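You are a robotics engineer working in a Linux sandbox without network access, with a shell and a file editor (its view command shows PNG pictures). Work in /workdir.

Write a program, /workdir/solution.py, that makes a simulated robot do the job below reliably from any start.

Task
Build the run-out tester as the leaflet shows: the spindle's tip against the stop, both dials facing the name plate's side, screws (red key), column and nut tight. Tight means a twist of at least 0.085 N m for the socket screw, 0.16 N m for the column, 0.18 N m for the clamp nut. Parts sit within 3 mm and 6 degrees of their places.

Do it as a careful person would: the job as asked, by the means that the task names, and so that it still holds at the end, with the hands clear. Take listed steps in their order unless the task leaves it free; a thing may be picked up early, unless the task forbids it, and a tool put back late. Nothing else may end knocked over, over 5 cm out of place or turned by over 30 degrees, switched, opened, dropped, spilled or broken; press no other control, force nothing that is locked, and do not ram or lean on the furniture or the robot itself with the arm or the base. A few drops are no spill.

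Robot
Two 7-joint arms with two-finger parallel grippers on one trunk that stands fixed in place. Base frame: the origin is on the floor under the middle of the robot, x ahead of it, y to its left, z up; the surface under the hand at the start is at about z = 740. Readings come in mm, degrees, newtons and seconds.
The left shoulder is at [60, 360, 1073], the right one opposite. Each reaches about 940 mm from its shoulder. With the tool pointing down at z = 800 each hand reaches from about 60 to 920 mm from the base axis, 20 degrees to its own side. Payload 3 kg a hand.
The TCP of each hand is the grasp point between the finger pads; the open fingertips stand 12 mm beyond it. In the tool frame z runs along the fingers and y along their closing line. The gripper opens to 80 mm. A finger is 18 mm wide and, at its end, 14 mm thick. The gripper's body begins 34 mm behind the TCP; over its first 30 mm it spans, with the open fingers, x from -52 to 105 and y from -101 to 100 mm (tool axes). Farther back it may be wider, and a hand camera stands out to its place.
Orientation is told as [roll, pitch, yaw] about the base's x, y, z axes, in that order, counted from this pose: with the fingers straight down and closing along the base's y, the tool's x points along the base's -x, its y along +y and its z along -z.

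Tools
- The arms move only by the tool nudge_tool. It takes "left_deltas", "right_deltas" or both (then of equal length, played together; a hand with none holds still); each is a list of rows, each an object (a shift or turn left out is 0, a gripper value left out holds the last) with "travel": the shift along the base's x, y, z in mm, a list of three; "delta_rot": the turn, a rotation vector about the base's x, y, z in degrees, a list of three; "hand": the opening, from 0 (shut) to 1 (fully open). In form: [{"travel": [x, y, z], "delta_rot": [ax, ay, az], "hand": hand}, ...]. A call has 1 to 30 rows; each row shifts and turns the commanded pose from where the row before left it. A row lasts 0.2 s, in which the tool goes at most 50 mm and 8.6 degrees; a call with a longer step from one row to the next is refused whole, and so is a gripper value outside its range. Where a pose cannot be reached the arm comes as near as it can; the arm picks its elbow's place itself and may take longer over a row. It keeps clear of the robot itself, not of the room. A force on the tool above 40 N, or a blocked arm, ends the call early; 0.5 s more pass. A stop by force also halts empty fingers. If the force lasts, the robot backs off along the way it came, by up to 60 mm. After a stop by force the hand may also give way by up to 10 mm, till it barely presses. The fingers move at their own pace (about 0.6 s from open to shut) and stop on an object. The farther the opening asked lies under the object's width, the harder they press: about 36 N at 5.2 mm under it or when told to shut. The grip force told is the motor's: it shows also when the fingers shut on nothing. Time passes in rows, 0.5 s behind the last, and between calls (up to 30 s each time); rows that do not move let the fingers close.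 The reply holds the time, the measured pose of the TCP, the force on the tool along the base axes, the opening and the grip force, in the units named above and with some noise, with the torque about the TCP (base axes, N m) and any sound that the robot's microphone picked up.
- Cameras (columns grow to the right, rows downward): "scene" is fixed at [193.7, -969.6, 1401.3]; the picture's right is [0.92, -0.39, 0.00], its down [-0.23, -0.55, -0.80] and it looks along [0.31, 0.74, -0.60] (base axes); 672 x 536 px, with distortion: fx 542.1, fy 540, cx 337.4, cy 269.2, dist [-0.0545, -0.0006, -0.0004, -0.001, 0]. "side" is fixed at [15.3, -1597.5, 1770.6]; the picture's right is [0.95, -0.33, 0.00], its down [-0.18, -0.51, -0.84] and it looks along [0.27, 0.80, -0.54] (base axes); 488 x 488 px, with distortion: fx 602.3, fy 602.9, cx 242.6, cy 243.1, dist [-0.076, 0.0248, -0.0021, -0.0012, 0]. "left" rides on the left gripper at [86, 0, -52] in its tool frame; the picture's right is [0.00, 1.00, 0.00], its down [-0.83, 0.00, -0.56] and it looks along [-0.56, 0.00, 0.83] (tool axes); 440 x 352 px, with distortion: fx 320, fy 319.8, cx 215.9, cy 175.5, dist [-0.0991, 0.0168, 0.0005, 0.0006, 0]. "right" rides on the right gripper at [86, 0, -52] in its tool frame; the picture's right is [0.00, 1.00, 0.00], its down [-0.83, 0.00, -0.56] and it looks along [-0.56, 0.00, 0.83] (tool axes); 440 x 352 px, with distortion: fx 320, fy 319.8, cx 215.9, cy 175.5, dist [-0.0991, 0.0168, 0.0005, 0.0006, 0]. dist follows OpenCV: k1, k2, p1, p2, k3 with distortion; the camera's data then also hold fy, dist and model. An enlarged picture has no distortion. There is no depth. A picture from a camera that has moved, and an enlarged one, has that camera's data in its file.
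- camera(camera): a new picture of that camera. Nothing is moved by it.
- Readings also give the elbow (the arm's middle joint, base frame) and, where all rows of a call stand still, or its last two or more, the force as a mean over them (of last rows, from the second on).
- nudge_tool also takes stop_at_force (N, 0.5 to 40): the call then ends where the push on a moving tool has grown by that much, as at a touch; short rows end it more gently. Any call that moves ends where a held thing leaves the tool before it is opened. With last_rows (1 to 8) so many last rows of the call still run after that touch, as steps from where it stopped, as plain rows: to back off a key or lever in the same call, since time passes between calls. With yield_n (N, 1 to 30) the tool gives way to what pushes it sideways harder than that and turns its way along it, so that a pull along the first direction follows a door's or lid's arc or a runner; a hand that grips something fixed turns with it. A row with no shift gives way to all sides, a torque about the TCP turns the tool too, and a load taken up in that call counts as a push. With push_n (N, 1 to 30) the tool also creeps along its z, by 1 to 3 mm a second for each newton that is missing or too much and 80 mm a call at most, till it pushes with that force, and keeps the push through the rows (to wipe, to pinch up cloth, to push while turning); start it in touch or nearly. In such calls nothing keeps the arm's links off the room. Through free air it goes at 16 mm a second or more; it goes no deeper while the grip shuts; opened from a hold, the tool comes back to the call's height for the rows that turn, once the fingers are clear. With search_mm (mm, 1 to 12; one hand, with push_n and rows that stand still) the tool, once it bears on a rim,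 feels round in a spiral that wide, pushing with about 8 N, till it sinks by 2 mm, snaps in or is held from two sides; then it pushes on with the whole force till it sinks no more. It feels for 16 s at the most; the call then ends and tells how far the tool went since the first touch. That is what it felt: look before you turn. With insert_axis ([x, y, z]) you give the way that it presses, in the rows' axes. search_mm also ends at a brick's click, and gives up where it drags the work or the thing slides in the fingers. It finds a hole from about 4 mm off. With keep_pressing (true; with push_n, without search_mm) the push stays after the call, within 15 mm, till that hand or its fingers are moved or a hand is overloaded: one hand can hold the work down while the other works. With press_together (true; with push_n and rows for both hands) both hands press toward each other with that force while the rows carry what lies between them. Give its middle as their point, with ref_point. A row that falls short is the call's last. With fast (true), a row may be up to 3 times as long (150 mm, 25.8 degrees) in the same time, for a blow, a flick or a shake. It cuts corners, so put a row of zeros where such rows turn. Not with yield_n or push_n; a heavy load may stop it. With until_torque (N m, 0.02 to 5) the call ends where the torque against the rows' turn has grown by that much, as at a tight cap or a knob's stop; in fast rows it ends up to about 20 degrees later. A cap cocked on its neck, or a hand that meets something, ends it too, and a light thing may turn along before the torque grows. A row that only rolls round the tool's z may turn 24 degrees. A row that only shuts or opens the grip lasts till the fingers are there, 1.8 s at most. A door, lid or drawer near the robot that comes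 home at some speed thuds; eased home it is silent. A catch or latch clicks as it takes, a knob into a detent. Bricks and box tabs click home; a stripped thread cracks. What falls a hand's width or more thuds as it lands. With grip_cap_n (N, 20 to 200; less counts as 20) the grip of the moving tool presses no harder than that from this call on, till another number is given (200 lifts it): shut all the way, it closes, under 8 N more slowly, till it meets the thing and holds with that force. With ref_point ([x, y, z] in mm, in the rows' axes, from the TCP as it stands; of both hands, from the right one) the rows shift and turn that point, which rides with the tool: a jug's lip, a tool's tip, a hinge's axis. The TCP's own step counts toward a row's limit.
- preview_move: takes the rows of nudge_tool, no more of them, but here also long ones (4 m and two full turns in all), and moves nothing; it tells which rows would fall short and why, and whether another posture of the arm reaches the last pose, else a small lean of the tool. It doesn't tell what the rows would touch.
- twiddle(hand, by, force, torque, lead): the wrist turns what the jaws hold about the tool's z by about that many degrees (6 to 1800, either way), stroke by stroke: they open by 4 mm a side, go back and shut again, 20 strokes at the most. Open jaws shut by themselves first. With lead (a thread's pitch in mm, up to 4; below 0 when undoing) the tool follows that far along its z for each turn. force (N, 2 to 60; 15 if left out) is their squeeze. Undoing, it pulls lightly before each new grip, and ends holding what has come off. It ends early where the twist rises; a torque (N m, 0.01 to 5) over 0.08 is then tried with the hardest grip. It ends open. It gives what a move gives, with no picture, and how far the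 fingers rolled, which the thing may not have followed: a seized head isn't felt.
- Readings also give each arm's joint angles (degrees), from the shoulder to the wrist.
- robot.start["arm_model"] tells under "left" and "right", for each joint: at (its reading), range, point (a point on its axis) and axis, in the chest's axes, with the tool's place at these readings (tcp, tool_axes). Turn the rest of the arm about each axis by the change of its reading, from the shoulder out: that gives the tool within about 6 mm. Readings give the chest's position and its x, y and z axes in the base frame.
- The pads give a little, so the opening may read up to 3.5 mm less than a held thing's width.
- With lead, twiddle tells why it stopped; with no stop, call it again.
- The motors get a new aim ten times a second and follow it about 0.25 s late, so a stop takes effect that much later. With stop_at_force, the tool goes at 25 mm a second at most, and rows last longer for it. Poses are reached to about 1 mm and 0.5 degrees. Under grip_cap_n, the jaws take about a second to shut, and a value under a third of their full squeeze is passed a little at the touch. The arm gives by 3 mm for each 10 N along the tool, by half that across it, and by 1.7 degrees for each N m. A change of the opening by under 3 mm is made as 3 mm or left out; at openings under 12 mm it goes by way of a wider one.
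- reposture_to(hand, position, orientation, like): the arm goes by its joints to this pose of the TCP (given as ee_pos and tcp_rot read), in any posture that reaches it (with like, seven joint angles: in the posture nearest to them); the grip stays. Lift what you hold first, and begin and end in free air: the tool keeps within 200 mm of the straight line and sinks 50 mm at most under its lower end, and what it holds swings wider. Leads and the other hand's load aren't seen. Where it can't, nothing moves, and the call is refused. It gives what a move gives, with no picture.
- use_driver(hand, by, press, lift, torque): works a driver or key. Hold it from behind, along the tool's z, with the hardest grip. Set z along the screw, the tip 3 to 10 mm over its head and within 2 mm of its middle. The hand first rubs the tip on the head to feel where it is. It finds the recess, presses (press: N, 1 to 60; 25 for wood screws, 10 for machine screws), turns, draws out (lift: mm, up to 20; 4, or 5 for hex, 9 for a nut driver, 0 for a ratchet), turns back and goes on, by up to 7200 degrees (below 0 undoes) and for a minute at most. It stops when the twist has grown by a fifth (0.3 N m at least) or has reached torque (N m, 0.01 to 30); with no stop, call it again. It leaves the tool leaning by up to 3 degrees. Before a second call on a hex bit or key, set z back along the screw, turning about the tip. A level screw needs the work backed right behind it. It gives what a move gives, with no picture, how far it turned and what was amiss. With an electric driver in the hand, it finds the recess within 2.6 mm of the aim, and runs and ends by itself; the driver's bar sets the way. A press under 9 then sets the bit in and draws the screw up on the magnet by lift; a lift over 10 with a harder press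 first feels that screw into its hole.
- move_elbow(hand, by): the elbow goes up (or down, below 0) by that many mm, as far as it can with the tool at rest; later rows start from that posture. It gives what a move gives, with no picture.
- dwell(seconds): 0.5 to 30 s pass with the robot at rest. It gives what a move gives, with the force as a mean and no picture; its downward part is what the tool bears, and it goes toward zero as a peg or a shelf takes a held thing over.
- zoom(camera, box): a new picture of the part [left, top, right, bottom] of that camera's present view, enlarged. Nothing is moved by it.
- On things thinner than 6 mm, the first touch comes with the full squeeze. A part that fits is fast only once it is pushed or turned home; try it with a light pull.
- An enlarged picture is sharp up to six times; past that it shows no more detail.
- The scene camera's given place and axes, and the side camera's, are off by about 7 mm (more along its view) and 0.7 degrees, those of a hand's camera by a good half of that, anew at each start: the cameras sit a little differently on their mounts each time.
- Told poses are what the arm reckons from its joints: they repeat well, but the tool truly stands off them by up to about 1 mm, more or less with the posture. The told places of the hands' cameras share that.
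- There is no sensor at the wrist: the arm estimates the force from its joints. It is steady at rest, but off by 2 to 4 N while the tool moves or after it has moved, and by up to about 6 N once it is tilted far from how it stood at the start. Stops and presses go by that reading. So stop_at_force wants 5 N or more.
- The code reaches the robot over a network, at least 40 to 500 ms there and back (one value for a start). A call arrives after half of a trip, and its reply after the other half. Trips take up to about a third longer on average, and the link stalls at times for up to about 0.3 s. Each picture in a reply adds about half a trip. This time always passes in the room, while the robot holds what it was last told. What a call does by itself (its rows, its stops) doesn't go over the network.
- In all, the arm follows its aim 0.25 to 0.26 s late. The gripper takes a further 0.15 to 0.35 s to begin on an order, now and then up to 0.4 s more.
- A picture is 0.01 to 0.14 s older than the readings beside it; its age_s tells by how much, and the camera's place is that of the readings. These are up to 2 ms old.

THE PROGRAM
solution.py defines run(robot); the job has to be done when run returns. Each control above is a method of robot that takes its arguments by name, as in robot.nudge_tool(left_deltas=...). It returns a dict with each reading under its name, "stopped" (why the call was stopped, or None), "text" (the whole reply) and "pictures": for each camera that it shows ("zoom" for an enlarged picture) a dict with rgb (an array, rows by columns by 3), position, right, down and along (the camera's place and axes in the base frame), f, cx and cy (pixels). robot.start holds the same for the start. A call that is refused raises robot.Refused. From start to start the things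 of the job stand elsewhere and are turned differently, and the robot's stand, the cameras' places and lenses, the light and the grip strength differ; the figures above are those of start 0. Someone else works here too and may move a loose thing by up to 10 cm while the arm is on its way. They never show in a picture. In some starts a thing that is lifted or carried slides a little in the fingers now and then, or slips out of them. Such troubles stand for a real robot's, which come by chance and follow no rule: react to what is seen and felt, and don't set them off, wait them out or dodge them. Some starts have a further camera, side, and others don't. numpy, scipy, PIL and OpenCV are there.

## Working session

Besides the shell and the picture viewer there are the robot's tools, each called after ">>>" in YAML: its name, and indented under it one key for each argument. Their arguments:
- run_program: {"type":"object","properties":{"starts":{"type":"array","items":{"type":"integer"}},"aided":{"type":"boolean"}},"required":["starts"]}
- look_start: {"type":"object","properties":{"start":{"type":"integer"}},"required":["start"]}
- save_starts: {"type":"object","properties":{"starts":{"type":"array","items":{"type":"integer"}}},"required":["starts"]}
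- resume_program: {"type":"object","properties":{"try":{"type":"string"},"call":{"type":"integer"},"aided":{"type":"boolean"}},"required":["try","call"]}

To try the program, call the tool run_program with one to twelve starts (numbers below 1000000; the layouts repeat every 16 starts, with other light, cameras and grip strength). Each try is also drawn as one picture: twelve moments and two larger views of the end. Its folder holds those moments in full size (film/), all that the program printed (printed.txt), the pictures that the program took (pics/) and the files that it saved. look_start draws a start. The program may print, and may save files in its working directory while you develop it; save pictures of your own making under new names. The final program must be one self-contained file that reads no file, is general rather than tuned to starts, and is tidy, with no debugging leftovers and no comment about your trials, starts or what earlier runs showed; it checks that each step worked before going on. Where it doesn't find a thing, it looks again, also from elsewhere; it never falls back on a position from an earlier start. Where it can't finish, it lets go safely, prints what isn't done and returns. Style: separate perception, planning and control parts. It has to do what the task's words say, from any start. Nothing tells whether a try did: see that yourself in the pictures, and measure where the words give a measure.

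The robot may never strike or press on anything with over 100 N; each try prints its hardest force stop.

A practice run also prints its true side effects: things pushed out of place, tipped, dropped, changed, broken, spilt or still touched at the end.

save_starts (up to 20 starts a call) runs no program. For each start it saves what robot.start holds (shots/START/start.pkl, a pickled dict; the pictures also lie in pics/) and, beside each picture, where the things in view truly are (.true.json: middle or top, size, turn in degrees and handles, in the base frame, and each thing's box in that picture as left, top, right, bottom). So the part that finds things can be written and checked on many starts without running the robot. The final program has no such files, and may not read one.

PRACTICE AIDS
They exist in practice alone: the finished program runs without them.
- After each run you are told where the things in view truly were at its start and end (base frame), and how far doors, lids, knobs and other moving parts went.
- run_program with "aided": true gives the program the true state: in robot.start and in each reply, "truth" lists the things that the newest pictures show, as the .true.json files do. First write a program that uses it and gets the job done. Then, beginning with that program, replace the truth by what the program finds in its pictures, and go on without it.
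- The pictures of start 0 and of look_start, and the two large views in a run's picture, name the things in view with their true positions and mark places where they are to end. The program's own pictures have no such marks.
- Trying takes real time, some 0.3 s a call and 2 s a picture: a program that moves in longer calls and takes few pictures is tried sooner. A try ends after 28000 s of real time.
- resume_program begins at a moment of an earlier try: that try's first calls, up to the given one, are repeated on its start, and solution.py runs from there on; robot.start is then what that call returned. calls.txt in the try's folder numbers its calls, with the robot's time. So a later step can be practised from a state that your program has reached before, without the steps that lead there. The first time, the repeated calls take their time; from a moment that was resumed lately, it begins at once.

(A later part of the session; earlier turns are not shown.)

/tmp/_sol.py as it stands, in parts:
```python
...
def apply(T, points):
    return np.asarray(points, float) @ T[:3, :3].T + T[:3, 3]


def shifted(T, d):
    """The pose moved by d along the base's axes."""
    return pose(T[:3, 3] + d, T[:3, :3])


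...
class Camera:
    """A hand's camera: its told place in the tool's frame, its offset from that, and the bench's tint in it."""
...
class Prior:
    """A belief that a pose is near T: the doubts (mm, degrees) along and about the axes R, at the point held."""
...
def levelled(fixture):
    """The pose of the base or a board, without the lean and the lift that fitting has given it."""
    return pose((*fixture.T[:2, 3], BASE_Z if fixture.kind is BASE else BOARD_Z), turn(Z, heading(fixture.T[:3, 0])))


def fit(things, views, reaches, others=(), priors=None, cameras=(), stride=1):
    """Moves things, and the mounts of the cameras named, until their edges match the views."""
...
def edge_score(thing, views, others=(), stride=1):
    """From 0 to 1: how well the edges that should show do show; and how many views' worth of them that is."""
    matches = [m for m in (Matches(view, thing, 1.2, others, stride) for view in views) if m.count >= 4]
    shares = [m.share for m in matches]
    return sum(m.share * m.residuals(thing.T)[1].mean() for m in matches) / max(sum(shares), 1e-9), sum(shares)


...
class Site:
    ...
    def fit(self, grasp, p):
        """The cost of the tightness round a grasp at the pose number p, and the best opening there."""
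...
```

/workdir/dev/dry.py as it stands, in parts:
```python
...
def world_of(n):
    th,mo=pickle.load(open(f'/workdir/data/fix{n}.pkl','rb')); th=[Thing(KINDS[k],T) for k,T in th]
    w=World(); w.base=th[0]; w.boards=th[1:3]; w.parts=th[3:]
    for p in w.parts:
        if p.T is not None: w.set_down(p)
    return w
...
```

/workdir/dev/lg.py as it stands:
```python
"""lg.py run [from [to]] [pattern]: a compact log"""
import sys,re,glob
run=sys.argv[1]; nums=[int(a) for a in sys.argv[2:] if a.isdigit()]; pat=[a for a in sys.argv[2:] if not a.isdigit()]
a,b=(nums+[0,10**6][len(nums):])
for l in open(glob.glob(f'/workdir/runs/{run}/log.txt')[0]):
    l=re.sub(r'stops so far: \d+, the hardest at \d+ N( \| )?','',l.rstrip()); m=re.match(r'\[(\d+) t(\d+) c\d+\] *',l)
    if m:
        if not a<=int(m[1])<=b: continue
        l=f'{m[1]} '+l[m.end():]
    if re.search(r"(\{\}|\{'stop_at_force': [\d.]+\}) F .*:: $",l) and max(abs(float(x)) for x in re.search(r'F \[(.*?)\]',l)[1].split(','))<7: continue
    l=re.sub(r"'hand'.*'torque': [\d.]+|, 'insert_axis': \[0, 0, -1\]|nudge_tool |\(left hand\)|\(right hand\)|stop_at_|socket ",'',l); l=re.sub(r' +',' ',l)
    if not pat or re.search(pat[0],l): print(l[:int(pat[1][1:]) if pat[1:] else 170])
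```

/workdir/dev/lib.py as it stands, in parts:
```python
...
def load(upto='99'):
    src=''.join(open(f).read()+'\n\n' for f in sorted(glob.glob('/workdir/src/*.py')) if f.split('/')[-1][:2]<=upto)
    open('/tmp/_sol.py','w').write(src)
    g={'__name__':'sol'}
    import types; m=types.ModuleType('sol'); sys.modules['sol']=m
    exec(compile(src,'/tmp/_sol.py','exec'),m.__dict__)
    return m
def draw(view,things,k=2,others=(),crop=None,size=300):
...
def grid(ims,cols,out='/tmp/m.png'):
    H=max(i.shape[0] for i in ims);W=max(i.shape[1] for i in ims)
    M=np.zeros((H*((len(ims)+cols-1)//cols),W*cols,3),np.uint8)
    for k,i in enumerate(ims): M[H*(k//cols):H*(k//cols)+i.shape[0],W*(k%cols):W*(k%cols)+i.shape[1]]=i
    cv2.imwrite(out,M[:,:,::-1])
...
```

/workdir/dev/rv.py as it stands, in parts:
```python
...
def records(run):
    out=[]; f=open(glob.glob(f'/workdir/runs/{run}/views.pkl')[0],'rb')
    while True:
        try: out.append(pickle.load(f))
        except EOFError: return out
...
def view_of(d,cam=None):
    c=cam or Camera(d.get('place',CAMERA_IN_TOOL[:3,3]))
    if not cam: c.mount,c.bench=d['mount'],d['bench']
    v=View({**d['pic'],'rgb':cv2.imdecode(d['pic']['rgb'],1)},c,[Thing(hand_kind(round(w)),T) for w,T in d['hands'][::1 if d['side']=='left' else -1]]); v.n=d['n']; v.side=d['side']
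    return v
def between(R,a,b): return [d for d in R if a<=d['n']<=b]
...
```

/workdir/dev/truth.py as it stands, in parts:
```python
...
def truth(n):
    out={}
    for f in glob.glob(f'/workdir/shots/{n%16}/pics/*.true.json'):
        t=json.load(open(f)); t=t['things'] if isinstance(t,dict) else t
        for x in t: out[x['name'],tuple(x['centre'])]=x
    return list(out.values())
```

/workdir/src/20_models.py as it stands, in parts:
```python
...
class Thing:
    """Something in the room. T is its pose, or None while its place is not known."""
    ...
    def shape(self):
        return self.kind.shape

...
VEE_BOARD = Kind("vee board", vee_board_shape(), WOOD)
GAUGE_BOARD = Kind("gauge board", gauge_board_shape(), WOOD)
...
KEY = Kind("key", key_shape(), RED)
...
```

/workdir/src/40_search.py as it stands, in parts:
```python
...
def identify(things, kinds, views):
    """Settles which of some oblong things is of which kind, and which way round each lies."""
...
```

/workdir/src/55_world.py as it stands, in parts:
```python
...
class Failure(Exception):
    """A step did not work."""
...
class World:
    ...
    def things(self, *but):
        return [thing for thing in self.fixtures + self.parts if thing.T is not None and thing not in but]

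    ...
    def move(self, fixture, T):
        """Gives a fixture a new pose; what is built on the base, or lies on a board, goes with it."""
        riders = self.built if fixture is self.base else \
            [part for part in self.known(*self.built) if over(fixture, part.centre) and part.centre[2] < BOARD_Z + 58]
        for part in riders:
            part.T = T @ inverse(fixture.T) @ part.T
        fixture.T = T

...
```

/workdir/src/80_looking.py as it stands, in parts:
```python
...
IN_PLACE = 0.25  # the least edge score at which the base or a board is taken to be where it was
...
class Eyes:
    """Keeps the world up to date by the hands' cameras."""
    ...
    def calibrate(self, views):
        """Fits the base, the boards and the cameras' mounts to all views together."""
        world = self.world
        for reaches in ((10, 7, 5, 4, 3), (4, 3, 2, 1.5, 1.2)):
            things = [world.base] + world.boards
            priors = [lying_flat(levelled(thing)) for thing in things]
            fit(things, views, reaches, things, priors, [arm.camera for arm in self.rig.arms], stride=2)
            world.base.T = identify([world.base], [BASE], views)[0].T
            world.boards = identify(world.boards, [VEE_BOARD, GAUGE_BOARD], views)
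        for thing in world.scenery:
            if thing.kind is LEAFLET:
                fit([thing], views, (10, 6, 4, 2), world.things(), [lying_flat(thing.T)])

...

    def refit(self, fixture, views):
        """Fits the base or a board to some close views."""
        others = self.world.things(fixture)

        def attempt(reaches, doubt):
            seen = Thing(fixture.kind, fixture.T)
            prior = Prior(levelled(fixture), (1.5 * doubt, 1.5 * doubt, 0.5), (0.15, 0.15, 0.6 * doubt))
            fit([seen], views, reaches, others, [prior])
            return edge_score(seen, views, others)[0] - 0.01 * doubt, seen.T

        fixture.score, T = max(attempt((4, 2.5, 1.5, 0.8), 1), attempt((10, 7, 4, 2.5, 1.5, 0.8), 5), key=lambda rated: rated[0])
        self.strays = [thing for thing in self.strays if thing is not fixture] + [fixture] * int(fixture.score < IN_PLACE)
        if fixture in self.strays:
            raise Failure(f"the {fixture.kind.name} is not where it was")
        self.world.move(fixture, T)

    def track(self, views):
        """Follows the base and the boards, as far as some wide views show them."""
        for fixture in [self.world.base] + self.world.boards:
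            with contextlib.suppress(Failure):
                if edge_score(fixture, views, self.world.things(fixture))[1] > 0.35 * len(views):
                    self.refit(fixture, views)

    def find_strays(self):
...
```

>>> run_program:
  starts: [55,56,57,58,59,60,61]

```text
start 55: the program ran to its end; ended at 195 s after 120 calls; force stops 0; side effects: none; picture: runs/031_start55/film.png
truly, at the start (base frame, mm): tester base middle [579.0, 47.0, 751.0], turned -95.0 degrees; vee block middle [465.0, 305.0, 767.0], turned 2.0 degrees; vee block middle [530.0, 408.0, 767.0], turned -58.0 degrees; end stop middle [639.0, 333.0, 782.0], turned -93.0 degrees; guide rod middle [636.0, 273.0, 800.0], turned -93.0 degrees; test spindle middle [725.0, 354.0, 770.0], turned 43.0 degrees; height sleeve middle [456.0, -370.0, 775.0], turned -82.0 degrees; gauge arm middle [524.0, -193.0, 766.0], turned 178.0 degrees; thrust washer middle [657.0, -258.0, 754.0], turned 22.0 degrees; dial indicator middle [500.0, -321.0, 759.0], turned 31.0 degrees; dial indicator middle [532.0, -370.0, 759.0], turned -39.0 degrees; socket screw middle [653.0, 485.0, 754.0], turned 127.0 degrees; socket screw middle [588.0, 428.0, 754.0], turned -165.0 degrees; column middle [688.0, -348.0, 761.0], turned 155.0 degrees; clamp nut middle [591.0, -334.0, 760.0], turned 111.0 degrees; red tee key middle [521.0, 279.0, 806.0], turned -93.0 degrees
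truly, at the end (base frame, mm): tester base middle [579.0, 47.0, 751.0], turned -95.0 degrees; vee block middle [465.0, 305.0, 767.0], turned 2.0 degrees; vee block middle [530.0, 408.0, 767.0], turned -58.0 degrees; end stop middle [639.0, 333.0, 782.0], turned -93.0 degrees; guide rod middle [636.0, 273.0, 800.0], turned -93.0 degrees; test spindle middle [725.0, 354.0, 770.0], turned 43.0 degrees; height sleeve middle [456.0, -370.0, 775.0], turned -82.0 degrees; gauge arm middle [524.0, -193.0, 766.0], turned 178.0 degrees; thrust washer middle [657.0, -258.0, 754.0], turned 22.0 degrees; dial indicator middle [500.0, -321.0, 759.0], turned 31.0 degrees; dial indicator middle [532.0, -370.0, 759.0], turned -39.0 degrees; socket screw middle [653.0, 485.0, 754.0], turned 127.0 degrees; socket screw middle [588.0, 428.0, 754.0], turned -165.0 degrees; column middle [688.0, -348.0, 761.0], turned 155.0 degrees; clamp nut middle [591.0, -334.0, 760.0], turned 111.0 degrees; vee board middle [616.0, 360.0, 770.0], turned -93.0 degrees

start 56: the program ran to its end; ended at 221 s after 114 calls; force stops 0; side effects: none; picture: runs/031_start56/film.png
truly, at the start (base frame, mm): tester base middle [527.0, -5.0, 751.0], turned 99.0 degrees; vee block middle [608.0, 386.0, 767.0], turned -1.0 degrees; vee block middle [352.0, 289.0, 765.0], turned 55.0 degrees; end stop middle [541.0, 284.0, 782.0], turned -97.0 degrees; guide rod middle [534.0, 225.0, 800.0], turned -97.0 degrees; test spindle middle [628.0, 299.0, 770.0], turned 35.0 degrees; height sleeve middle [684.0, -331.0, 765.0], turned 112.0 degrees; gauge arm middle [424.0, -226.0, 766.0], turned -179.0 degrees; thrust washer middle [347.0, -364.0, 749.0], turned -56.0 degrees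; dial indicator middle [714.0, -276.0, 749.0], turned 35.0 degrees; dial indicator middle [375.0, -236.0, 764.0], turned 82.0 degrees; socket screw middle [506.0, 364.0, 754.0], turned -129.0 degrees; socket screw middle [514.0, 332.0, 754.0], turned -33.0 degrees; column middle [501.0, -350.0, 761.0], turned 143.0 degrees; clamp nut middle [425.0, -360.0, 760.0], turned -90.0 degrees; red tee key middle [420.0, 238.0, 806.0], turned -97.0 degrees
truly, at the end (base frame, mm): tester base middle [527.0, -5.0, 751.0], turned 99.0 degrees; vee block middle [608.0, 386.0, 767.0], turned -1.0 degrees; vee block middle [352.0, 289.0, 765.0], turned 55.0 degrees; end stop middle [541.0, 284.0, 782.0], turned -97.0 degrees; guide rod middle [534.0, 225.0, 800.0], turned -97.0 degrees; test spindle middle [628.0, 299.0, 770.0], turned 35.0 degrees; height sleeve middle [684.0, -331.0, 765.0], turned 112.0 degrees; gauge arm middle [424.0, -226.0, 766.0], turned -179.0 degrees; thrust washer middle [347.0, -364.0, 749.0], turned -56.0 degrees; dial indicator middle [714.0, -276.0, 749.0], turned 35.0 degrees; dial indicator middle [375.0, -236.0, 764.0], turned 82.0 degrees; socket screw middle [506.0, 364.0, 754.0], turned -129.0 degrees; socket screw middle [514.0, 332.0, 754.0], turned -33.0 degrees; column middle [501.0, -350.0, 761.0], turned 143.0 degrees; clamp nut middle [425.0, -360.0, 760.0], turned -90.0 degrees; vee board middle [519.0, 312.0, 770.0], turned -97.0 degrees

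start 57: the program ran to its end; ended at 246 s after 114 calls; force stops 0; side effects: none; picture: runs/031_start57/film.png
truly, at the start (base frame, mm): tester base middle [510.0, 56.0, 751.0], turned -12.0 degrees; vee block middle [491.0, 501.0, 767.0], turned -177.0 degrees; vee block middle [421.0, 398.0, 767.0], turned 89.0 degrees; end stop middle [566.0, 343.0, 782.0], turned -89.0 degrees; guide rod middle [567.0, 283.0, 800.0], turned -89.0 degrees; test spindle middle [650.0, 370.0, 770.0], turned 44.0 degrees; height sleeve middle [380.0, -379.0, 775.0], turned 48.0 degrees; gauge arm middle [402.0, -196.0, 766.0], turned 179.0 degrees; thrust washer middle [414.0, -281.0, 754.0], turned 109.0 degrees; dial indicator middle [649.0, -205.0, 759.0], turned 16.0 degrees; dial indicator middle [525.0, -130.0, 759.0], turned -80.0 degrees; socket screw middle [502.0, 413.0, 754.0], turned -88.0 degrees; socket screw middle [500.0, 376.0, 754.0], turned 178.0 degrees; column middle [471.0, -305.0, 761.0], turned 103.0 degrees; clamp nut middle [356.0, -319.0, 760.0], turned 91.0 degrees; red tee key middle [452.0, 280.0, 806.0], turned -89.0 degrees
truly, at the end (base frame, mm): tester base middle [510.0, 56.0, 751.0], turned -12.0 degrees; vee block middle [491.0, 501.0, 767.0], turned -177.0 degrees; vee block middle [421.0, 398.0, 767.0], turned 89.0 degrees; end stop middle [566.0, 343.0, 782.0], turned -89.0 degrees; guide rod middle [567.0, 283.0, 800.0], turned -89.0 degrees; test spindle middle [650.0, 370.0, 770.0], turned 44.0 degrees; height sleeve middle [380.0, -379.0, 775.0], turned 48.0 degrees; gauge arm middle [402.0, -196.0, 766.0], turned 179.0 degrees; thrust washer middle [414.0, -281.0, 754.0], turned 109.0 degrees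; dial indicator middle [649.0, -205.0, 759.0], turned 16.0 degrees; dial indicator middle [525.0, -130.0, 759.0], turned -80.0 degrees; socket screw middle [502.0, 413.0, 754.0], turned -88.0 degrees; socket screw middle [500.0, 376.0, 754.0], turned 178.0 degrees; column middle [471.0, -305.0, 761.0], turned 103.0 degrees; clamp nut middle [356.0, -319.0, 760.0], turned 91.0 degrees; red tee key middle [452.0, 280.0, 806.0], turned -89.0 degrees

start 58: the program ran to its end; ended at 242 s after 126 calls; force stops 0; side effects: none; picture: runs/031_start58/film.png
truly, at the start (base frame, mm): tester base middle [437.0, -49.0, 751.0], turned -146.0 degrees; vee block middle [367.0, 374.0, 767.0], turned -74.0 degrees; vee block middle [578.0, 308.0, 763.0], turned 78.0 degrees; end stop middle [432.0, 248.0, 782.0], turned -87.0 degrees; guide rod middle [435.0, 188.0, 800.0], turned -87.0 degrees; test spindle middle [516.0, 278.0, 770.0], turned 109.0 degrees; height sleeve middle [274.0, -370.0, 775.0], turned -44.0 degrees; gauge arm middle [317.0, -289.0, 766.0], turned 176.0 degrees; thrust washer middle [421.0, -479.0, 754.0], turned 44.0 degrees; dial indicator middle [273.0, -154.0, 749.0], turned 149.0 degrees; dial indicator middle [457.0, -392.0, 764.0], turned 18.0 degrees; socket screw middle [446.0, 387.0, 754.0], turned 31.0 degrees; socket screw middle [350.0, 289.0, 754.0], turned -115.0 degrees; column middle [476.0, -426.0, 761.0], turned 17.0 degrees; clamp nut middle [360.0, -397.0, 760.0], turned -57.0 degrees; navy work t-shirt middle [692.0, 53.0, 784.0], its own corners (two of the hem, then the upper outer ends) [[598.0, 44.0, 743.0], [702.0, 71.0, 742.0], [611.0, -76.0, 752.0], [623.0, 112.0, 741.0]], the middle of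 its top edge [802.0, 20.0, 745.0], 12% lying open
truly, at the end (base frame, mm): tester base middle [437.0, -49.0, 751.0], turned -146.0 degrees; vee block middle [367.0, 374.0, 767.0], turned -74.0 degrees; vee block middle [578.0, 308.0, 763.0], turned 78.0 degrees; end stop middle [432.0, 248.0, 782.0], turned -87.0 degrees; guide rod middle [435.0, 188.0, 800.0], turned -87.0 degrees; test spindle middle [516.0, 278.0, 770.0], turned 109.0 degrees; height sleeve middle [274.0, -370.0, 775.0], turned -44.0 degrees; gauge arm middle [317.0, -289.0, 766.0], turned 176.0 degrees; thrust washer middle [421.0, -479.0, 754.0], turned 44.0 degrees; dial indicator middle [273.0, -154.0, 749.0], turned 149.0 degrees; dial indicator middle [457.0, -392.0, 764.0], turned 18.0 degrees; socket screw middle [446.0, 387.0, 754.0], turned 31.0 degrees; socket screw middle [350.0, 289.0, 754.0], turned -115.0 degrees; column middle [476.0, -426.0, 761.0], turned 17.0 degrees; clamp nut middle [360.0, -397.0, 760.0], turned -57.0 degrees; vee board middle [406.0, 272.0, 770.0], turned -87.0 degrees

start 59: the program ran to its end; ended at 211 s after 114 calls; force stops 0; side effects: none; picture: runs/031_start59/film.png
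truly, at the start (base frame, mm): tester base middle [444.0, 46.0, 751.0], turned -163.0 degrees; vee block middle [261.0, 524.0, 747.0], turned -32.0 degrees; vee block middle [396.0, 515.0, 762.0], turned 175.0 degrees; end stop middle [434.0, 333.0, 782.0], turned -89.0 degrees; guide rod middle [435.0, 273.0, 800.0], turned -89.0 degrees; test spindle middle [519.0, 359.0, 770.0], turned 43.0 degrees; height sleeve middle [486.0, -388.0, 754.0], turned -1.0 degrees; gauge arm middle [314.0, -164.0, 766.0], turned 179.0 degrees; thrust washer middle [508.0, -97.0, 754.0], turned 103.0 degrees; dial indicator middle [478.0, -297.0, 759.0], turned 177.0 degrees; dial indicator middle [257.0, -389.0, 749.0], turned -113.0 degrees; socket screw middle [455.0, 422.0, 754.0], turned 131.0 degrees; socket screw middle [370.0, 384.0, 754.0], turned 114.0 degrees; column middle [391.0, -332.0, 761.0], turned 20.0 degrees; clamp nut middle [368.0, -270.0, 760.0], turned 158.0 degrees; run-out tester leaflet middle [768.0, -233.0, 873.0], turned -74.0 degrees
truly, at the end (base frame, mm): tester base middle [444.0, 46.0, 751.0], turned -163.0 degrees; vee block middle [261.0, 524.0, 747.0], turned -32.0 degrees; vee block middle [396.0, 515.0, 762.0], turned 175.0 degrees; end stop middle [434.0, 333.0, 782.0], turned -89.0 degrees; guide rod middle [435.0, 273.0, 800.0], turned -89.0 degrees; test spindle middle [519.0, 359.0, 770.0], turned 43.0 degrees; height sleeve middle [486.0, -388.0, 754.0], turned -1.0 degrees; gauge arm middle [314.0, -164.0, 766.0], turned 179.0 degrees; thrust washer middle [508.0, -97.0, 754.0], turned 103.0 degrees; dial indicator middle [478.0, -297.0, 759.0], turned 177.0 degrees; dial indicator middle [257.0, -389.0, 749.0], turned -113.0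 degrees; socket screw middle [455.0, 422.0, 754.0], turned 131.0 degrees; socket screw middle [370.0, 384.0, 754.0], turned 114.0 degrees; column middle [391.0, -332.0, 761.0], turned 20.0 degrees; clamp nut middle [368.0, -270.0, 760.0], turned 158.0 degrees; vee board middle [409.0, 358.0, 770.0], turned -89.0 degrees

start 60: the program ran to its end; ended at 189 s after 114 calls; force stops 0; side effects: none; picture: runs/031_start60/film.png
truly, at the start (base frame, mm): tester base middle [449.0, 22.0, 751.0], turned -12.0 degrees; vee block middle [621.0, 354.0, 763.0], turned 53.0 degrees; vee block middle [542.0, 437.0, 767.0], turned -69.0 degrees; end stop middle [478.0, 277.0, 782.0], turned -87.0 degrees; guide rod middle [481.0, 217.0, 800.0], turned -87.0 degrees; test spindle middle [561.0, 307.0, 770.0], turned 37.0 degrees; height sleeve middle [485.0, -115.0, 754.0], turned 3.0 degrees; gauge arm middle [354.0, -225.0, 766.0], turned 179.0 degrees; thrust washer middle [513.0, -243.0, 754.0], turned 43.0 degrees; dial indicator middle [595.0, -327.0, 759.0], turned -16.0 degrees; dial indicator middle [593.0, -152.0, 763.0], turned -107.0 degrees; socket screw middle [527.0, 397.0, 754.0], turned -20.0 degrees; socket screw middle [502.0, 350.0, 754.0], turned 159.0 degrees; column middle [404.0, -479.0, 751.0], turned -58.0 degrees; clamp nut middle [389.0, -351.0, 760.0], turned 13.0 degrees; red tee key middle [366.0, 211.0, 806.0], turned -87.0 degrees
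truly, at the end (base frame, mm): tester base middle [449.0, 22.0, 751.0], turned -12.0 degrees; vee block middle [621.0, 354.0, 763.0], turned 53.0 degrees; vee block middle [542.0, 437.0, 767.0], turned -69.0 degrees; end stop middle [478.0, 277.0, 782.0], turned -87.0 degrees; guide rod middle [481.0, 217.0, 800.0], turned -87.0 degrees; test spindle middle [561.0, 307.0, 770.0], turned 37.0 degrees; height sleeve middle [485.0, -115.0, 754.0], turned 3.0 degrees; gauge arm middle [354.0, -225.0, 766.0], turned 179.0 degrees; thrust washer middle [513.0, -243.0, 754.0], turned 43.0 degrees; dial indicator middle [595.0, -327.0, 759.0], turned -16.0 degrees; dial indicator middle [593.0, -152.0, 763.0], turned -107.0 degrees; socket screw middle [527.0, 397.0, 754.0], turned -20.0 degrees; socket screw middle [502.0, 350.0, 754.0], turned 159.0 degrees; column middle [404.0, -479.0, 751.0], turned -58.0 degrees; clamp nut middle [389.0, -351.0, 760.0], turned 13.0 degrees; vee board middle [451.0, 301.0, 770.0], turned -87.0 degrees

start 61: the program ran to its end; ended at 215 s after 120 calls; force stops 0; side effects: none; picture: runs/031_start61/film.png
truly, at the start (base frame, mm): tester base middle [457.0, 20.0, 751.0], turned -14.0 degrees; vee block middle [479.0, 357.0, 767.0], turned 167.0 degrees; vee block middle [387.0, 460.0, 767.0], turned -147.0 degrees; end stop middle [435.0, 297.0, 782.0], turned -95.0 degrees; guide rod middle [429.0, 238.0, 800.0], turned -95.0 degrees; test spindle middle [522.0, 314.0, 770.0], turned 33.0 degrees; height sleeve middle [471.0, -198.0, 775.0], turned -26.0 degrees; gauge arm middle [340.0, -206.0, 766.0], turned 176.0 degrees; thrust washer middle [445.0, -422.0, 744.0], turned 79.0 degrees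; dial indicator middle [621.0, -309.0, 749.0], turned 171.0 degrees; dial indicator middle [475.0, -352.0, 759.0], turned 17.0 degrees; column middle [530.0, -481.0, 751.0], turned 93.0 degrees; clamp nut middle [330.0, -376.0, 760.0], turned -23.0 degrees; run-out tester leaflet middle [757.0, -337.0, 873.0], turned -84.0 degrees; navy work t-shirt middle [692.0, 103.0, 784.0], its own corners (two of the hem, then the upper outer ends) [[598.0, 94.0, 743.0], [702.0, 121.0, 742.0], [611.0, -26.0, 752.0], [623.0, 162.0, 741.0]], the middle of its top edge [802.0, 70.0, 745.0], 12% lying open; red tee key middle [315.0, 249.0, 806.0], turned -95.0 degrees
truly, at the end (base frame, mm): tester base middle [457.0, 20.0, 751.0], turned -14.0 degrees; vee block middle [479.0, 357.0, 767.0], turned 167.0 degrees; vee block middle [387.0, 460.0, 767.0], turned -147.0 degrees; end stop middle [435.0, 297.0, 782.0], turned -95.0 degrees; guide rod middle [429.0, 238.0, 800.0], turned -95.0 degrees; test spindle middle [522.0, 314.0, 770.0], turned 33.0 degrees; height sleeve middle [471.0, -198.0, 775.0], turned -26.0 degrees; gauge arm middle [340.0, -206.0, 766.0], turned 176.0 degrees; thrust washer middle [445.0, -422.0, 744.0], turned 79.0 degrees; dial indicator middle [621.0, -309.0, 749.0], turned 171.0 degrees; dial indicator middle [475.0, -352.0, 759.0], turned 17.0 degrees; socket screw middle [517.0, 457.0, 744.0], turned -83.0 degrees; socket screw middle [467.0, 409.0, 754.0], turned 179.0 degrees; column middle [530.0, -481.0, 751.0], turned 93.0 degrees; clamp nut middle [330.0, -376.0, 760.0], turned -23.0 degrees; vee board middle [413.0, 325.0, 770.0], turned -95.0 degrees
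```

```bash
cd /workdir; for s in 55 56 57 58 59 60 61; do echo "== $s"; cat runs/031_start$s/printed.txt; grep -E "survey |confirm|!|CRASH" runs/031_start$s/log.txt | cut -c1-260 | grep -v "True [01]\.[6-9]\|True 1\." ; done
```

```text
== 55
[0 t0 c0] ===== survey  0min
[37 t60 c29] survey [578.5, 47.2, 761.7] z[0.0, 0.0, 1.0] yaw-95 [('gauge ', 1.77), ('key', 1.77), ('vee bl', 0.86), ('vee bl', 0.79), ('end st', 1.59), ('washer', 1.34), ('dial', 0.73), ('dial', 0.72), ('column', 1.0), ('spindl', 1.73), ('guide ', 1.51), ('sl
== 56
[0 t0 c0] ===== survey  0min
[37 t63 c32] survey [526.4, -5.8, 762.1] z[-0.0, 0.0, 1.0] yaw99 [('gauge ', 1.69), ('key', 1.84), ('vee bl', 0.99), ('vee bl', 0.89), ('end st', 1.58), ('washer', 1.47), ('dial', 0.78), ('dial', 0.66), ('column', 1.01), ('spindl', 1.65), ('guide ', 1.54), ('s
== 57
[0 t0 c0] ===== survey  0min
[37 t66 c42] survey [509.5, 56.3, 761.6] z[-0.0, 0.0, 1.0] yaw-12 [('gauge ', 1.28), ('key', 1.76), ('vee bl', 0.84), ('vee bl', 0.77), ('end st', 1.69), ('washer', 1.6), ('dial', 0.87), ('dial', 0.31), ('column', 0.95), ('spindl', 1.55), ('guide ', 1.39), ('s
[40 t103 c42]   ! refit the gauge board is not where it was
[45 t111 c43]   ! refit the gauge board is not where it was
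== 58
[0 t0 c0] ===== survey  0min
[38 t69 c30] survey [437.0, -48.5, 762.1] z[0.0, -0.0, 1.0] yaw-146 [('gauge ', 1.72), ('key', 1.87), ('vee bl', 0.94), ('vee bl', 0.88), ('end st', 1.67), ('washer', 1.33), ('dial', 0.95), ('dial', 0.77), ('column', 0.58), ('spindl', 1.62), ('guide ', 1.59), 
[110 t213 c39] confirm socket screw True 0.57 None [446.3, 387.3, 754.2] z[0.0, -0.99, 0.13] yaw6
== 59
[0 t0 c0] ===== survey  0min
[37 t65 c30] survey [444.2, 45.6, 762.0] z[-0.0, 0.0, 1.0] yaw-163 [('gauge ', 1.64), ('key', 1.81), ('vee bl', 1.1), ('vee bl', 0.7), ('end st', 1.67), ('washer', 1.15), ('dial', 0.8), ('dial', 0.75), ('column', 0.86), ('spindl', 1.68), ('guide ', 1.51), ('sl
== 60
[0 t0 c0] ===== survey  0min
[37 t55 c28] survey [449.2, 22.0, 762.0] z[-0.0, 0.0, 1.0] yaw-12 [('gauge ', 1.74), ('key', 1.74), ('vee bl', 0.84), ('vee bl', 0.67), ('end st', 1.58), ('washer', 1.39), ('dial', 0.69), ('dial', 0.64), ('column', 0.58), ('spindl', 1.6), ('guide ', 1.38), ('s
== 61
[0 t0 c0] ===== survey  0min
[37 t65 c32] survey [457.7, 19.8, 762.4] z[-0.0, 0.0, 1.0] yaw-14 [('gauge ', 1.79), ('key', 1.74), ('vee bl', 0.81), ('vee bl', 0.73), ('end st', 1.68), ('washer', 1.32), ('dial', 0.94), ('dial', 0.7), ('column', 0.59), ('spindl', 1.67), ('guide ', 1.56), ('s
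```

```bash
cd /workdir && python dev/lg.py 031_start57 | cut -c1-250 | head -40; cat > dev/cmp.py <<'E'
"""cmp.py run.. : last state against the start truth"""
import sys; sys.path.insert(0,'/workdir/dev'); from rv import *; from truth import truth
for run in sys.argv[1:]:
    f=sorted(glob.glob(f'/workdir/runs/{run}/state_*.pkl'),key=lambda f:int(f.split('_')[-1][:-4]))[-1]
    w=world_of(pickle.load(open(f,'rb'))); T=truth(int(run.split('start')[1])); out=[]
    for p in w.parts+w.boards:
        c=[x for x in T if p.kind.name.split()[-1] in x['name'] and (p.kind.name.split()[0] in x['name'] or p.kind is KEY)]
        if p.T is None: out.append(p.kind.name+' MISSING'); continue
        if not c: continue
        d=min((np.array(x['centre'])-p.centre for x in c),key=np.linalg.norm)
        if np.linalg.norm(d[:2] if p in w.boards else d)>2.2: out.append(f'{p.kind.name} {d.round(1)}')
    print(run,out,[t.kind.name for t in w.scenery])
E
python dev/cmp.py 031_start{55..61}
```

```text
0 ===== survey 0min
11 base [509.8, 60.5, 760.9] z[0.0, 0.0, 1.0] yaw168 [('vee board', 1.52, [543.0, 373.0], 92), ('vee board', 1.29, [483.0, -243.0], 90), ('leaflet', 2.02, [761.0, -276.0]
37 survey [509.5, 56.3, 761.6] z[-0.0, 0.0, 1.0] yaw-12 [('gauge ', 1.28), ('key', 1.76), ('vee bl', 0.84), ('vee bl', 0.77), ('end st', 1.69), ('washer', 1.6), ('dial', 
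37 ===== surveyed 3min
40 ! refit the gauge board is not where it was
43 confirm gauge arm True 1.12 None [402.0, -195.2, 765.6] z[0.0, -0.0, 1.0] yaw179
45 ! refit the gauge board is not where it was
48 confirm washer True 1.28 None [414.6, -281.2, 754.0] z[-0.0, -0.0, 1.0] yaw103
50 refit 0.42 [14.4 -1.1 -1.2] [-0.03 0.11 -0.26]
53 confirm dial True 0.77 None [526.2, -129.8, 759.1] z[0.98, 0.17, -0.0] yaw-80
55 refit 0.41 [-2.2 0.4 -0.2] [ 0.06 -0.33 -0.05]
58 confirm dial True 0.97 None [649.1, -205.0, 759.1] z[-0.28, 0.96, 0.0] yaw16
60 refit 0.43 [ 1.2 1.1 -0.1] [-0.05 -0.08 0.11]
63 confirm column True 1.00 None [471.8, -304.9, 762.8] z[0.81, 0.57, -0.08] yaw-34
65 refit 0.39 [ 0.9 -1.1 0.1] [ 0.06 0.21 -0. ]
68 confirm sleeve True 0.62 None [380.0, -379.1, 775.0] z[0.0, -0.0, 1.0] yaw19
73 confirm clamp nut True 0.97 None [357.1, -318.3, 761.2] z[-0.0, 0.0, 1.0] yaw8
76 refit 0.42 [ 0.1 -0.9 0.6] [-0.01 0.04 0.01]
79 confirm key True 1.20 None [452.2, 280.4, 806.0] z[-0.0, 0.0, 1.0] yaw-89
84 confirm vee block True 0.99 None [421.0, 398.5, 767.0] z[0.0, -0.0, 1.0] yaw89
86 refit 0.49 [ 0.2 0.6 -0. ] [-0.06 -0.04 0.11]
89 confirm vee block True 1.00 None [491.8, 501.3, 767.0] z[0.0, -0.0, 1.0] yaw-177
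91 refit 0.46 [-0.1 -0.6 -0.1] [ 0.03 0.02 -0.12]
91 refit 0.40 [-0.3 0.2 -0.3] [ 0.13 0.08 -0.09]
94 confirm end stop True 1.30 None [566.1, 343.1, 782.9] z[-0.0, -0.0, 1.0] yaw-94
96 refit 0.43 [-0.4 -0.2 -0.6] [-0.07 -0.14 -0.01]
99 confirm spindle True 1.02 None [650.3, 370.2, 769.1] z[0.02, -1.0, 0.02] yaw1
101 refit 0.40 [ 0.2 -0.1 0.6] [ 0.05 0.15 -0.02]
104 confirm guide rod True 0.99 None [567.1, 283.2, 800.0] z[0.0, -0.0, 1.0] yaw-89
106 refit 0.36 [-0.7 0.8 -0.5] [ 0.11 -0.12 0.05]
109 confirm screw True 1.00 None [499.6, 375.2, 754.1] z[0.54, 0.83, 0.13] yaw-175
111 refit 0.47 [ 1.2 -0.5 0.6] [-0.18 -0.05 0.08]
114 confirm screw True 0.86 None [502.5, 413.6, 754.2] z[-0.88, 0.46, 0.13] yaw-111
114 ===== located 8min
114 end MB 557 grip None base [509.4, 55.7, 761.5] z[-0.0, 0.0, 1.0] yaw-12
031_start55 ['socket screw [-64.8 -57.   -0.1]'] ['leaflet', 'rag']
031_start56 [] ['leaflet', 'rag']
031_start57 ['gauge arm [-15.9   0.8  -1.5]', 'washer [-13.1   1.4  -0.3]', 'column [-1.7  1.  -2. ]'] ['leaflet', 'rag']
031_start58 ['end stop [-1.2  0.3 -2.1]'] ['leaflet', 'rag']
031_start59 ['socket screw [84.  37.9 -0.4]'] ['leaflet', 'rag']
031_start60 [] ['leaflet', 'rag']
031_start61 [] ['leaflet', 'rag']
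```

```bash
cd /workdir && cat > /tmp/t2.py <<'E'
import sys; sys.path.insert(0,'/workdir/dev'); from rv import *; from truth import truth
for st in map(int,sys.argv[1:]):
    run=f'0{30+(st>54)}_start{st}'; R=records(run); fs=sorted(glob.glob(f'/workdir/runs/{run}/state_*.pkl'),key=lambda f:int(f.split('_')[-1][:-4]))
    d=pickle.load(open(fs[1],'rb')); w=world_of(d); w2=world_of(pickle.load(open(fs[-1],'rb')))
    cams={s:Camera(p) for s,p in zip(('left','right'),d['places'])}
    for s,a in zip(cams,d['arms']): cams[s].mount,cams[s].bench=a[:2]
    views=[view_of(r,cams[r['side']]) for r in between(R,0,d['n'])]
    for b,b2 in zip(w.boards+[w.base],w2.boards+[w2.base]):
        vs=[v for v in views if edge_score(b,[v],w.fixtures)[1]>0.35]
        print(st,b.kind.name,len(vs),'%.2f'%edge_score(b,vs,[t for t in w.fixtures if t is not b])[0],'later %.2f'%edge_score(b2,vs,[t for t in w.fixtures if t is not b])[0],(b2.T-b.T)[:3,3].round(1),end=' | ')
    print()
    if st==57:
        b=w.boards[1]; vs=[v for v in views if edge_score(b,[v],w.fixtures)[1]>0.35]; grid([draw(v,[b],1) for v in vs[-4:]],2)
E
python /tmp/t2.py {48..61}; sed -n 104,148p src/40_search.py
```

```text
48 vee board 5 0.44 later 0.41 [-0.3  0.   0.8] | 48 gauge board 7 0.43 later 0.38 [ 0.2  0.7 -0.3] | 48 base 14 0.52 later 0.50 [-0.1  0.2 -0.3] | 
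49 vee board 6 0.41 later 0.39 [0.2 0.3 0.2] | 49 gauge board 7 0.41 later 0.39 [-0.2 -0.5  0.1] | 49 base 14 0.46 later 0.37 [-0.6 -1.  -0.3] | 
50 vee board 7 0.43 later 0.36 [ 0.8 -0.7  0.6] | 50 gauge board 7 0.44 later 0.40 [ 0.1 -0.6  0.3] | 50 base 15 0.44 later 0.41 [-0.7 -0.   0.4] | 
51 vee board 6 0.45 later 0.41 [-0.4 -0.5  0.5] | 51 gauge board 6 0.47 later 0.37 [-0.7  1.1  0. ] | 51 base 13 0.52 later 0.30 [-1.3 -1.2 -1. ] | 
52 vee board 7 0.40 later 0.38 [ 0.2 -0.3  0.9] | 52 gauge board 6 0.34 later 0.30 [ 0.6  1.1 -0.3] | 52 base 15 0.44 later 0.33 [ 0.1 -1.5  0.1] | 
53 vee board 7 0.44 later 0.42 [ 0.3  0.5 -0. ] | 53 gauge board 8 0.42 later 0.33 [-0.4  1.2 -0.3] | 53 base 15 0.52 later 0.51 [-0.  -0.1  0.1] | 
54 vee board 6 0.36 later 0.36 [-0.   0.1 -0.5] | 54 gauge board 6 0.42 later 0.42 [-0.2  0.4  0.1] | 54 base 16 0.46 later 0.30 [-0.5 -1.6 -0. ] | 
55 vee board 8 0.35 later 0.33 [-0.5 -0.6 -0.2] | 55 gauge board 7 0.42 later 0.38 [0.  0.7 0.8] | 55 base 15 0.47 later 0.23 [-1.5 -2.3 -1.5] | 
56 vee board 7 0.40 later 0.37 [0.4 0.3 0.5] | 56 gauge board 7 0.43 later 0.39 [ 0.4  0.9 -0.2] | 56 base 16 0.53 later 0.43 [ 0.3 -0.8 -0.4] | 
57 vee board 8 0.39 later 0.37 [ 0.2 -0.1  0.3] | 57 gauge board 7 0.17 later 0.35 [14.3 -0.7 -1.4] | 57 base 16 0.41 later 0.38 [-0.1 -0.6 -0.1] | 
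58 vee board 6 0.44 later 0.42 [ 0.4 -0.1  0.4] | 58 gauge board 7 0.43 later 0.41 [ 0.2  0.4 -0.5] | 58 base 13 0.49 later 0.28 [-0.2 -1.5 -0.8] | 
59 vee board 6 0.42 later 0.39 [ 0.6 -0.1  0.5] | 59 gauge board 7 0.41 later 0.39 [-0.2  0.7 -0.3] | 59 base 15 0.50 later 0.39 [ 0.3 -1.2 -0.5] | 
60 vee board 7 0.39 later 0.38 [-0.1 -0.6  0.4] | 60 gauge board 7 0.40 later 0.37 [-0.2  0.8  0.1] | 60 base 15 0.44 later 0.40 [-0.5 -0.1 -0.4] | 
61 vee board 6 0.43 later 0.43 [-0.2 -0.2  0.2] | 61 gauge board 7 0.44 later 0.43 [ 0.1  0.5 -0.4] | 61 base 14 0.51 later 0.47 [-0.3 -0.   0.1] | 

def find_fixture(kind, views, z, yaws, taken=()):
    """A large thing that stands flat at height z, away from those taken; or None."""
    res, reach = 4.0, np.array([110, 170])
    layers, middle = ground_layers(views, z, res)
    looks = Looks(kind, 2000 * Z, 12.0, ceiling=50 if kind is LEAFLET else 15)
    x, y = np.meshgrid(*(middle[i, 3] + res * np.arange(-n, n + 1) for i, n in enumerate(reach)))
    free = np.all([np.hypot(x - other.T[0, 3], y - other.T[1, 3]) > 150 for other in taken], axis=0)
    slide, rough = sliding(layers, reach), []
    for yaw in yaws:
        R = turn(Z, yaw)
        scores = free * slide(*looks.cells(lambda p: (p @ R.T)[:, :2] / res), looks.weights)
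        k = np.unravel_index(scores.argmax(), scores.shape)
        rough.append((scores[k], pose((x[k], y[k], z), R)))
    things = [Thing(kind, T, score) for score, T in distinct(rough, kind, 3, 25, 20) if score > 0.5]
    for thing in things:
        fit([thing], views, (14, 9, 6), taken, [lying_flat(thing.T)], stride=2)
        thing.score += np.mean([m.residuals(thing.T)[1].mean() for m in (Matches(view, thing, 5, taken) for view in views)
                                if m.count >= 20] or [0])
    return max(things, key=lambda thing: thing.score, default=None)


def find_cloth(views, beyond):
    """The blue rag that may lie on the bench beyond some x, as a low heap; or None."""
    res = 6.0
    layers, middle = ground_layers(views, TABLE_Z + 35, res)
    blue = cv2.morphologyEx((layers[DIRECTIONS + BLUE] > 0.5).astype(np.uint8), cv2.MORPH_OPEN, np.ones((7, 7), np.uint8))
    labels = cv2.connectedComponents(blue)[1]
    for label in 1 + np.argsort(-np.bincount(labels.ravel())[1:]):
        spread = res * (np.argwhere(labels == label)[:, ::-1] - np.array(blue.shape[::-1]) // 2) + middle[:2, 3]
        centre = spread.mean(0)
        if centre[0] > beyond and len(spread) * res ** 2 > 8000:
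            heap = [np.column_stack([share * (spread - centre), np.full(len(spread), z)]) for share, z in ((1, 0), (0.6, 85))]
            return Thing(Kind("rag", Shape(8, SOFT).solid(np.vstack(heap)), SOFT), pose((*centre, TABLE_Z)))
    return None


def identify(things, kinds, views):
    """Settles which of some oblong things is of which kind, and which way round each lies."""
    def best_way(thing, kind):
        ways = [Thing(kind, thing.T @ spin(Z, yaw)) for yaw in (0, 180)]
        return max(((edge_score(way, views)[0], way) for way in ways), key=lambda rated: rated[0])

    options = [[best_way(thing, kind) for thing, kind in zip(order, kinds)] for order in itertools.permutations(things)]
    return [way for _, way in max(options, key=lambda option: sum(score for score, _ in option))]
```

View /tmp/m.png

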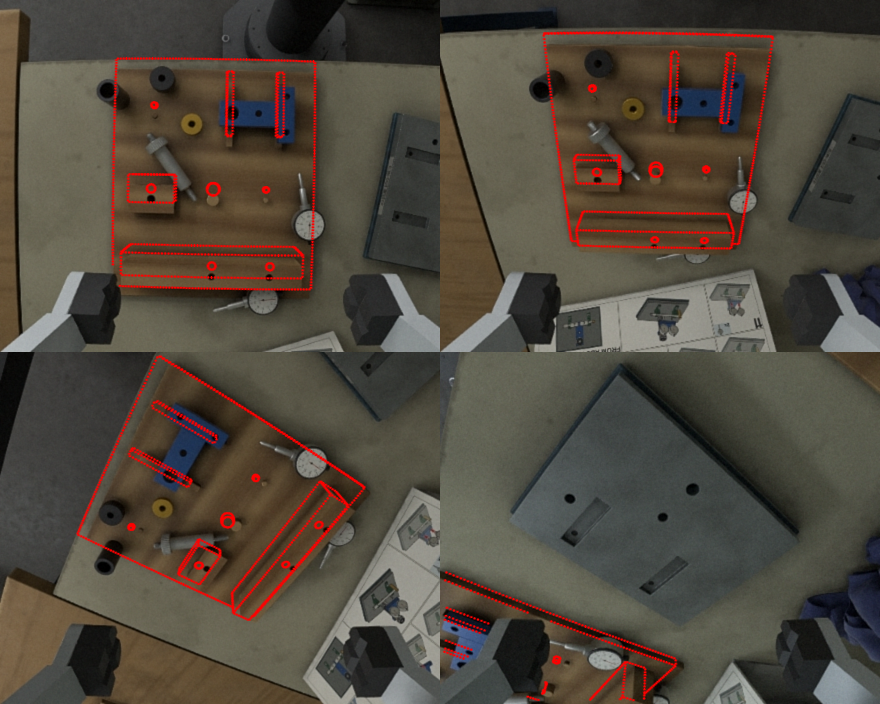

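```bash
cd /workdir && python - <<'E'
import sys; sys.path.insert(0,'dev'); from edit import sub
sub('src/80_looking.py',
('''    def refit(self, fixture, views):
        """Fits the base or a board to some close views."""
        others = self.world.things(fixture)

        def attempt(reaches, doubt):
            seen = Thing(fixture.kind, fixture.T)
            prior = Prior(levelled(fixture), (1.5 * doubt, 1.5 * doubt, 0.5), (0.15, 0.15, 0.6 * doubt))
            fit([seen], views, reaches, others, [prior])
            return edge_score(seen, views, others)[0] - 0.01 * doubt, seen.T

        fixture.score, T = max(attempt((4, 2.5, 1.5, 0.8), 1), attempt((10, 7, 4, 2.5, 1.5, 0.8), 5), key=lambda rated: rated[0])
        self.strays = [thing for thing in self.strays if thing is not fixture] + [fixture] * int(fixture.score < IN_PLACE)
        if fixture in self.strays:
            raise Failure(f"the {fixture.kind.name} is not where it was")
        self.world.move(fixture, T)

    def track(self, views):
        """Follows the base and the boards, as far as some wide views show them."""
        for fixture in [self.world.base] + self.world.boards:
            with contextlib.suppress(Failure):
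                if edge_score(fixture, views, self.world.things(fixture))[1] > 0.35 * len(views):
                    self.refit(fixture, views)
''','''    def refit(self, fixture, views, least=0.0):
        """Fits the base or a board to some views; a change of less than least (mm) is left out."""
        others = self.world.things(fixture)

        def attempt(reaches, doubt, shift=0):
            seen = Thing(fixture.kind, shifted(fixture.T, shift))
            prior = Prior(levelled(seen), (1.5 * doubt, 1.5 * doubt, 0.5), (0.15, 0.15, 0.6 * doubt))
            fit([seen], views, reaches, others, [prior])
            return edge_score(seen, views, others)[0] - 0.01 * doubt, seen.T

        wide = (10, 7, 4, 2.5, 1.5, 0.8)
        rated = [attempt(wide[2:], 1), attempt(wide, 5)]
        if max(score for score, _ in rated) < IN_PLACE + 0.05:
            rated += [attempt(wide[1:], 5, 14 * way) for way in (X, -X, Y, -Y)]
        fixture.score, T = max(rated, key=lambda entry: entry[0])
        self.strays = [thing for thing in self.strays if thing is not fixture] + [fixture] * int(fixture.score < IN_PLACE)
        if fixture in self.strays:
            raise Failure(f"the {fixture.kind.name} is not where it was")
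        corners = fixture.shape.corners
        if np.linalg.norm(apply(T, corners) - apply(fixture.T, corners), axis=1).max() >= least:
            self.world.move(fixture, T)

    def track(self, views):
        """Follows the base and the boards, as far as some wide views show them."""
        for fixture in [self.world.base] + self.world.boards:
            showing = [view for view in views if edge_score(fixture, [view], self.world.things(fixture))[1] > 0.35]
            with contextlib.suppress(Failure):
                if showing:
                    self.refit(fixture, showing, least=4.0)
'''),
('''            world.boards = identify(world.boards, [VEE_BOARD, GAUGE_BOARD], views)
''','''            world.boards = identify(world.boards, [VEE_BOARD, GAUGE_BOARD], views)
            self.track(views)
            self.strays = []
'''))
E
cat > /tmp/t3.py <<'E'
import sys; sys.path.insert(0,'/workdir/dev'); from rv import *; import types
for st in map(int,sys.argv[1:]):
    run=f'0{30+(st>54)}_start{st}'; R=records(run); fs=sorted(glob.glob(f'/workdir/runs/{run}/state_*.pkl'),key=lambda f:int(f.split('_')[-1][:-4]))
    d=pickle.load(open(fs[1],'rb')); rs=between(R,0,d['n']); w=world_of(rs[-1]); w2=world_of(pickle.load(open(fs[-1],'rb')))
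    cams={s:Camera(p) for s,p in zip(('left','right'),d['places'])}
    for s,a in zip(cams,d['arms']): cams[s].bench=a[1]
    views=[view_of(r,cams[r['side']]) for r in rs]
    e=Eyes(types.SimpleNamespace(arms=[types.SimpleNamespace(camera=c) for c in cams.values()]),w,None); t=time.time(); e.calibrate(views)
    print(st,[(b.kind.name,round(b.score,2),(b2.T-b.T)[:3,3].round(1).tolist()) for b,b2 in zip(w.boards+[w.base],w2.boards+[w2.base])],round(time.time()-t))
E
python /tmp/t3.py 57 52 55
```

```text
57 [('vee board', np.float64(0.38), [0.2, -0.2, 0.1]), ('gauge board', np.float64(0.38), [0.6, 0.0, -1.1]), ('base', np.float64(0.43), [-0.2, -0.9, -0.3])] 7
52 [('vee board', np.float64(0.39), [0.2, -0.3, 0.9]), ('gauge board', np.float64(0.34), [0.6, 1.1, -0.3]), ('base', np.float64(0.43), [0.1, -1.5, 0.1])] 6
55 [('vee board', np.float64(0.34), [-0.5, -0.6, -0.2]), ('gauge board', np.float64(0.42), [0.0, 0.7, 0.8]), ('base', np.float64(0.46), [-1.5, -2.3, -1.5])] 6
```

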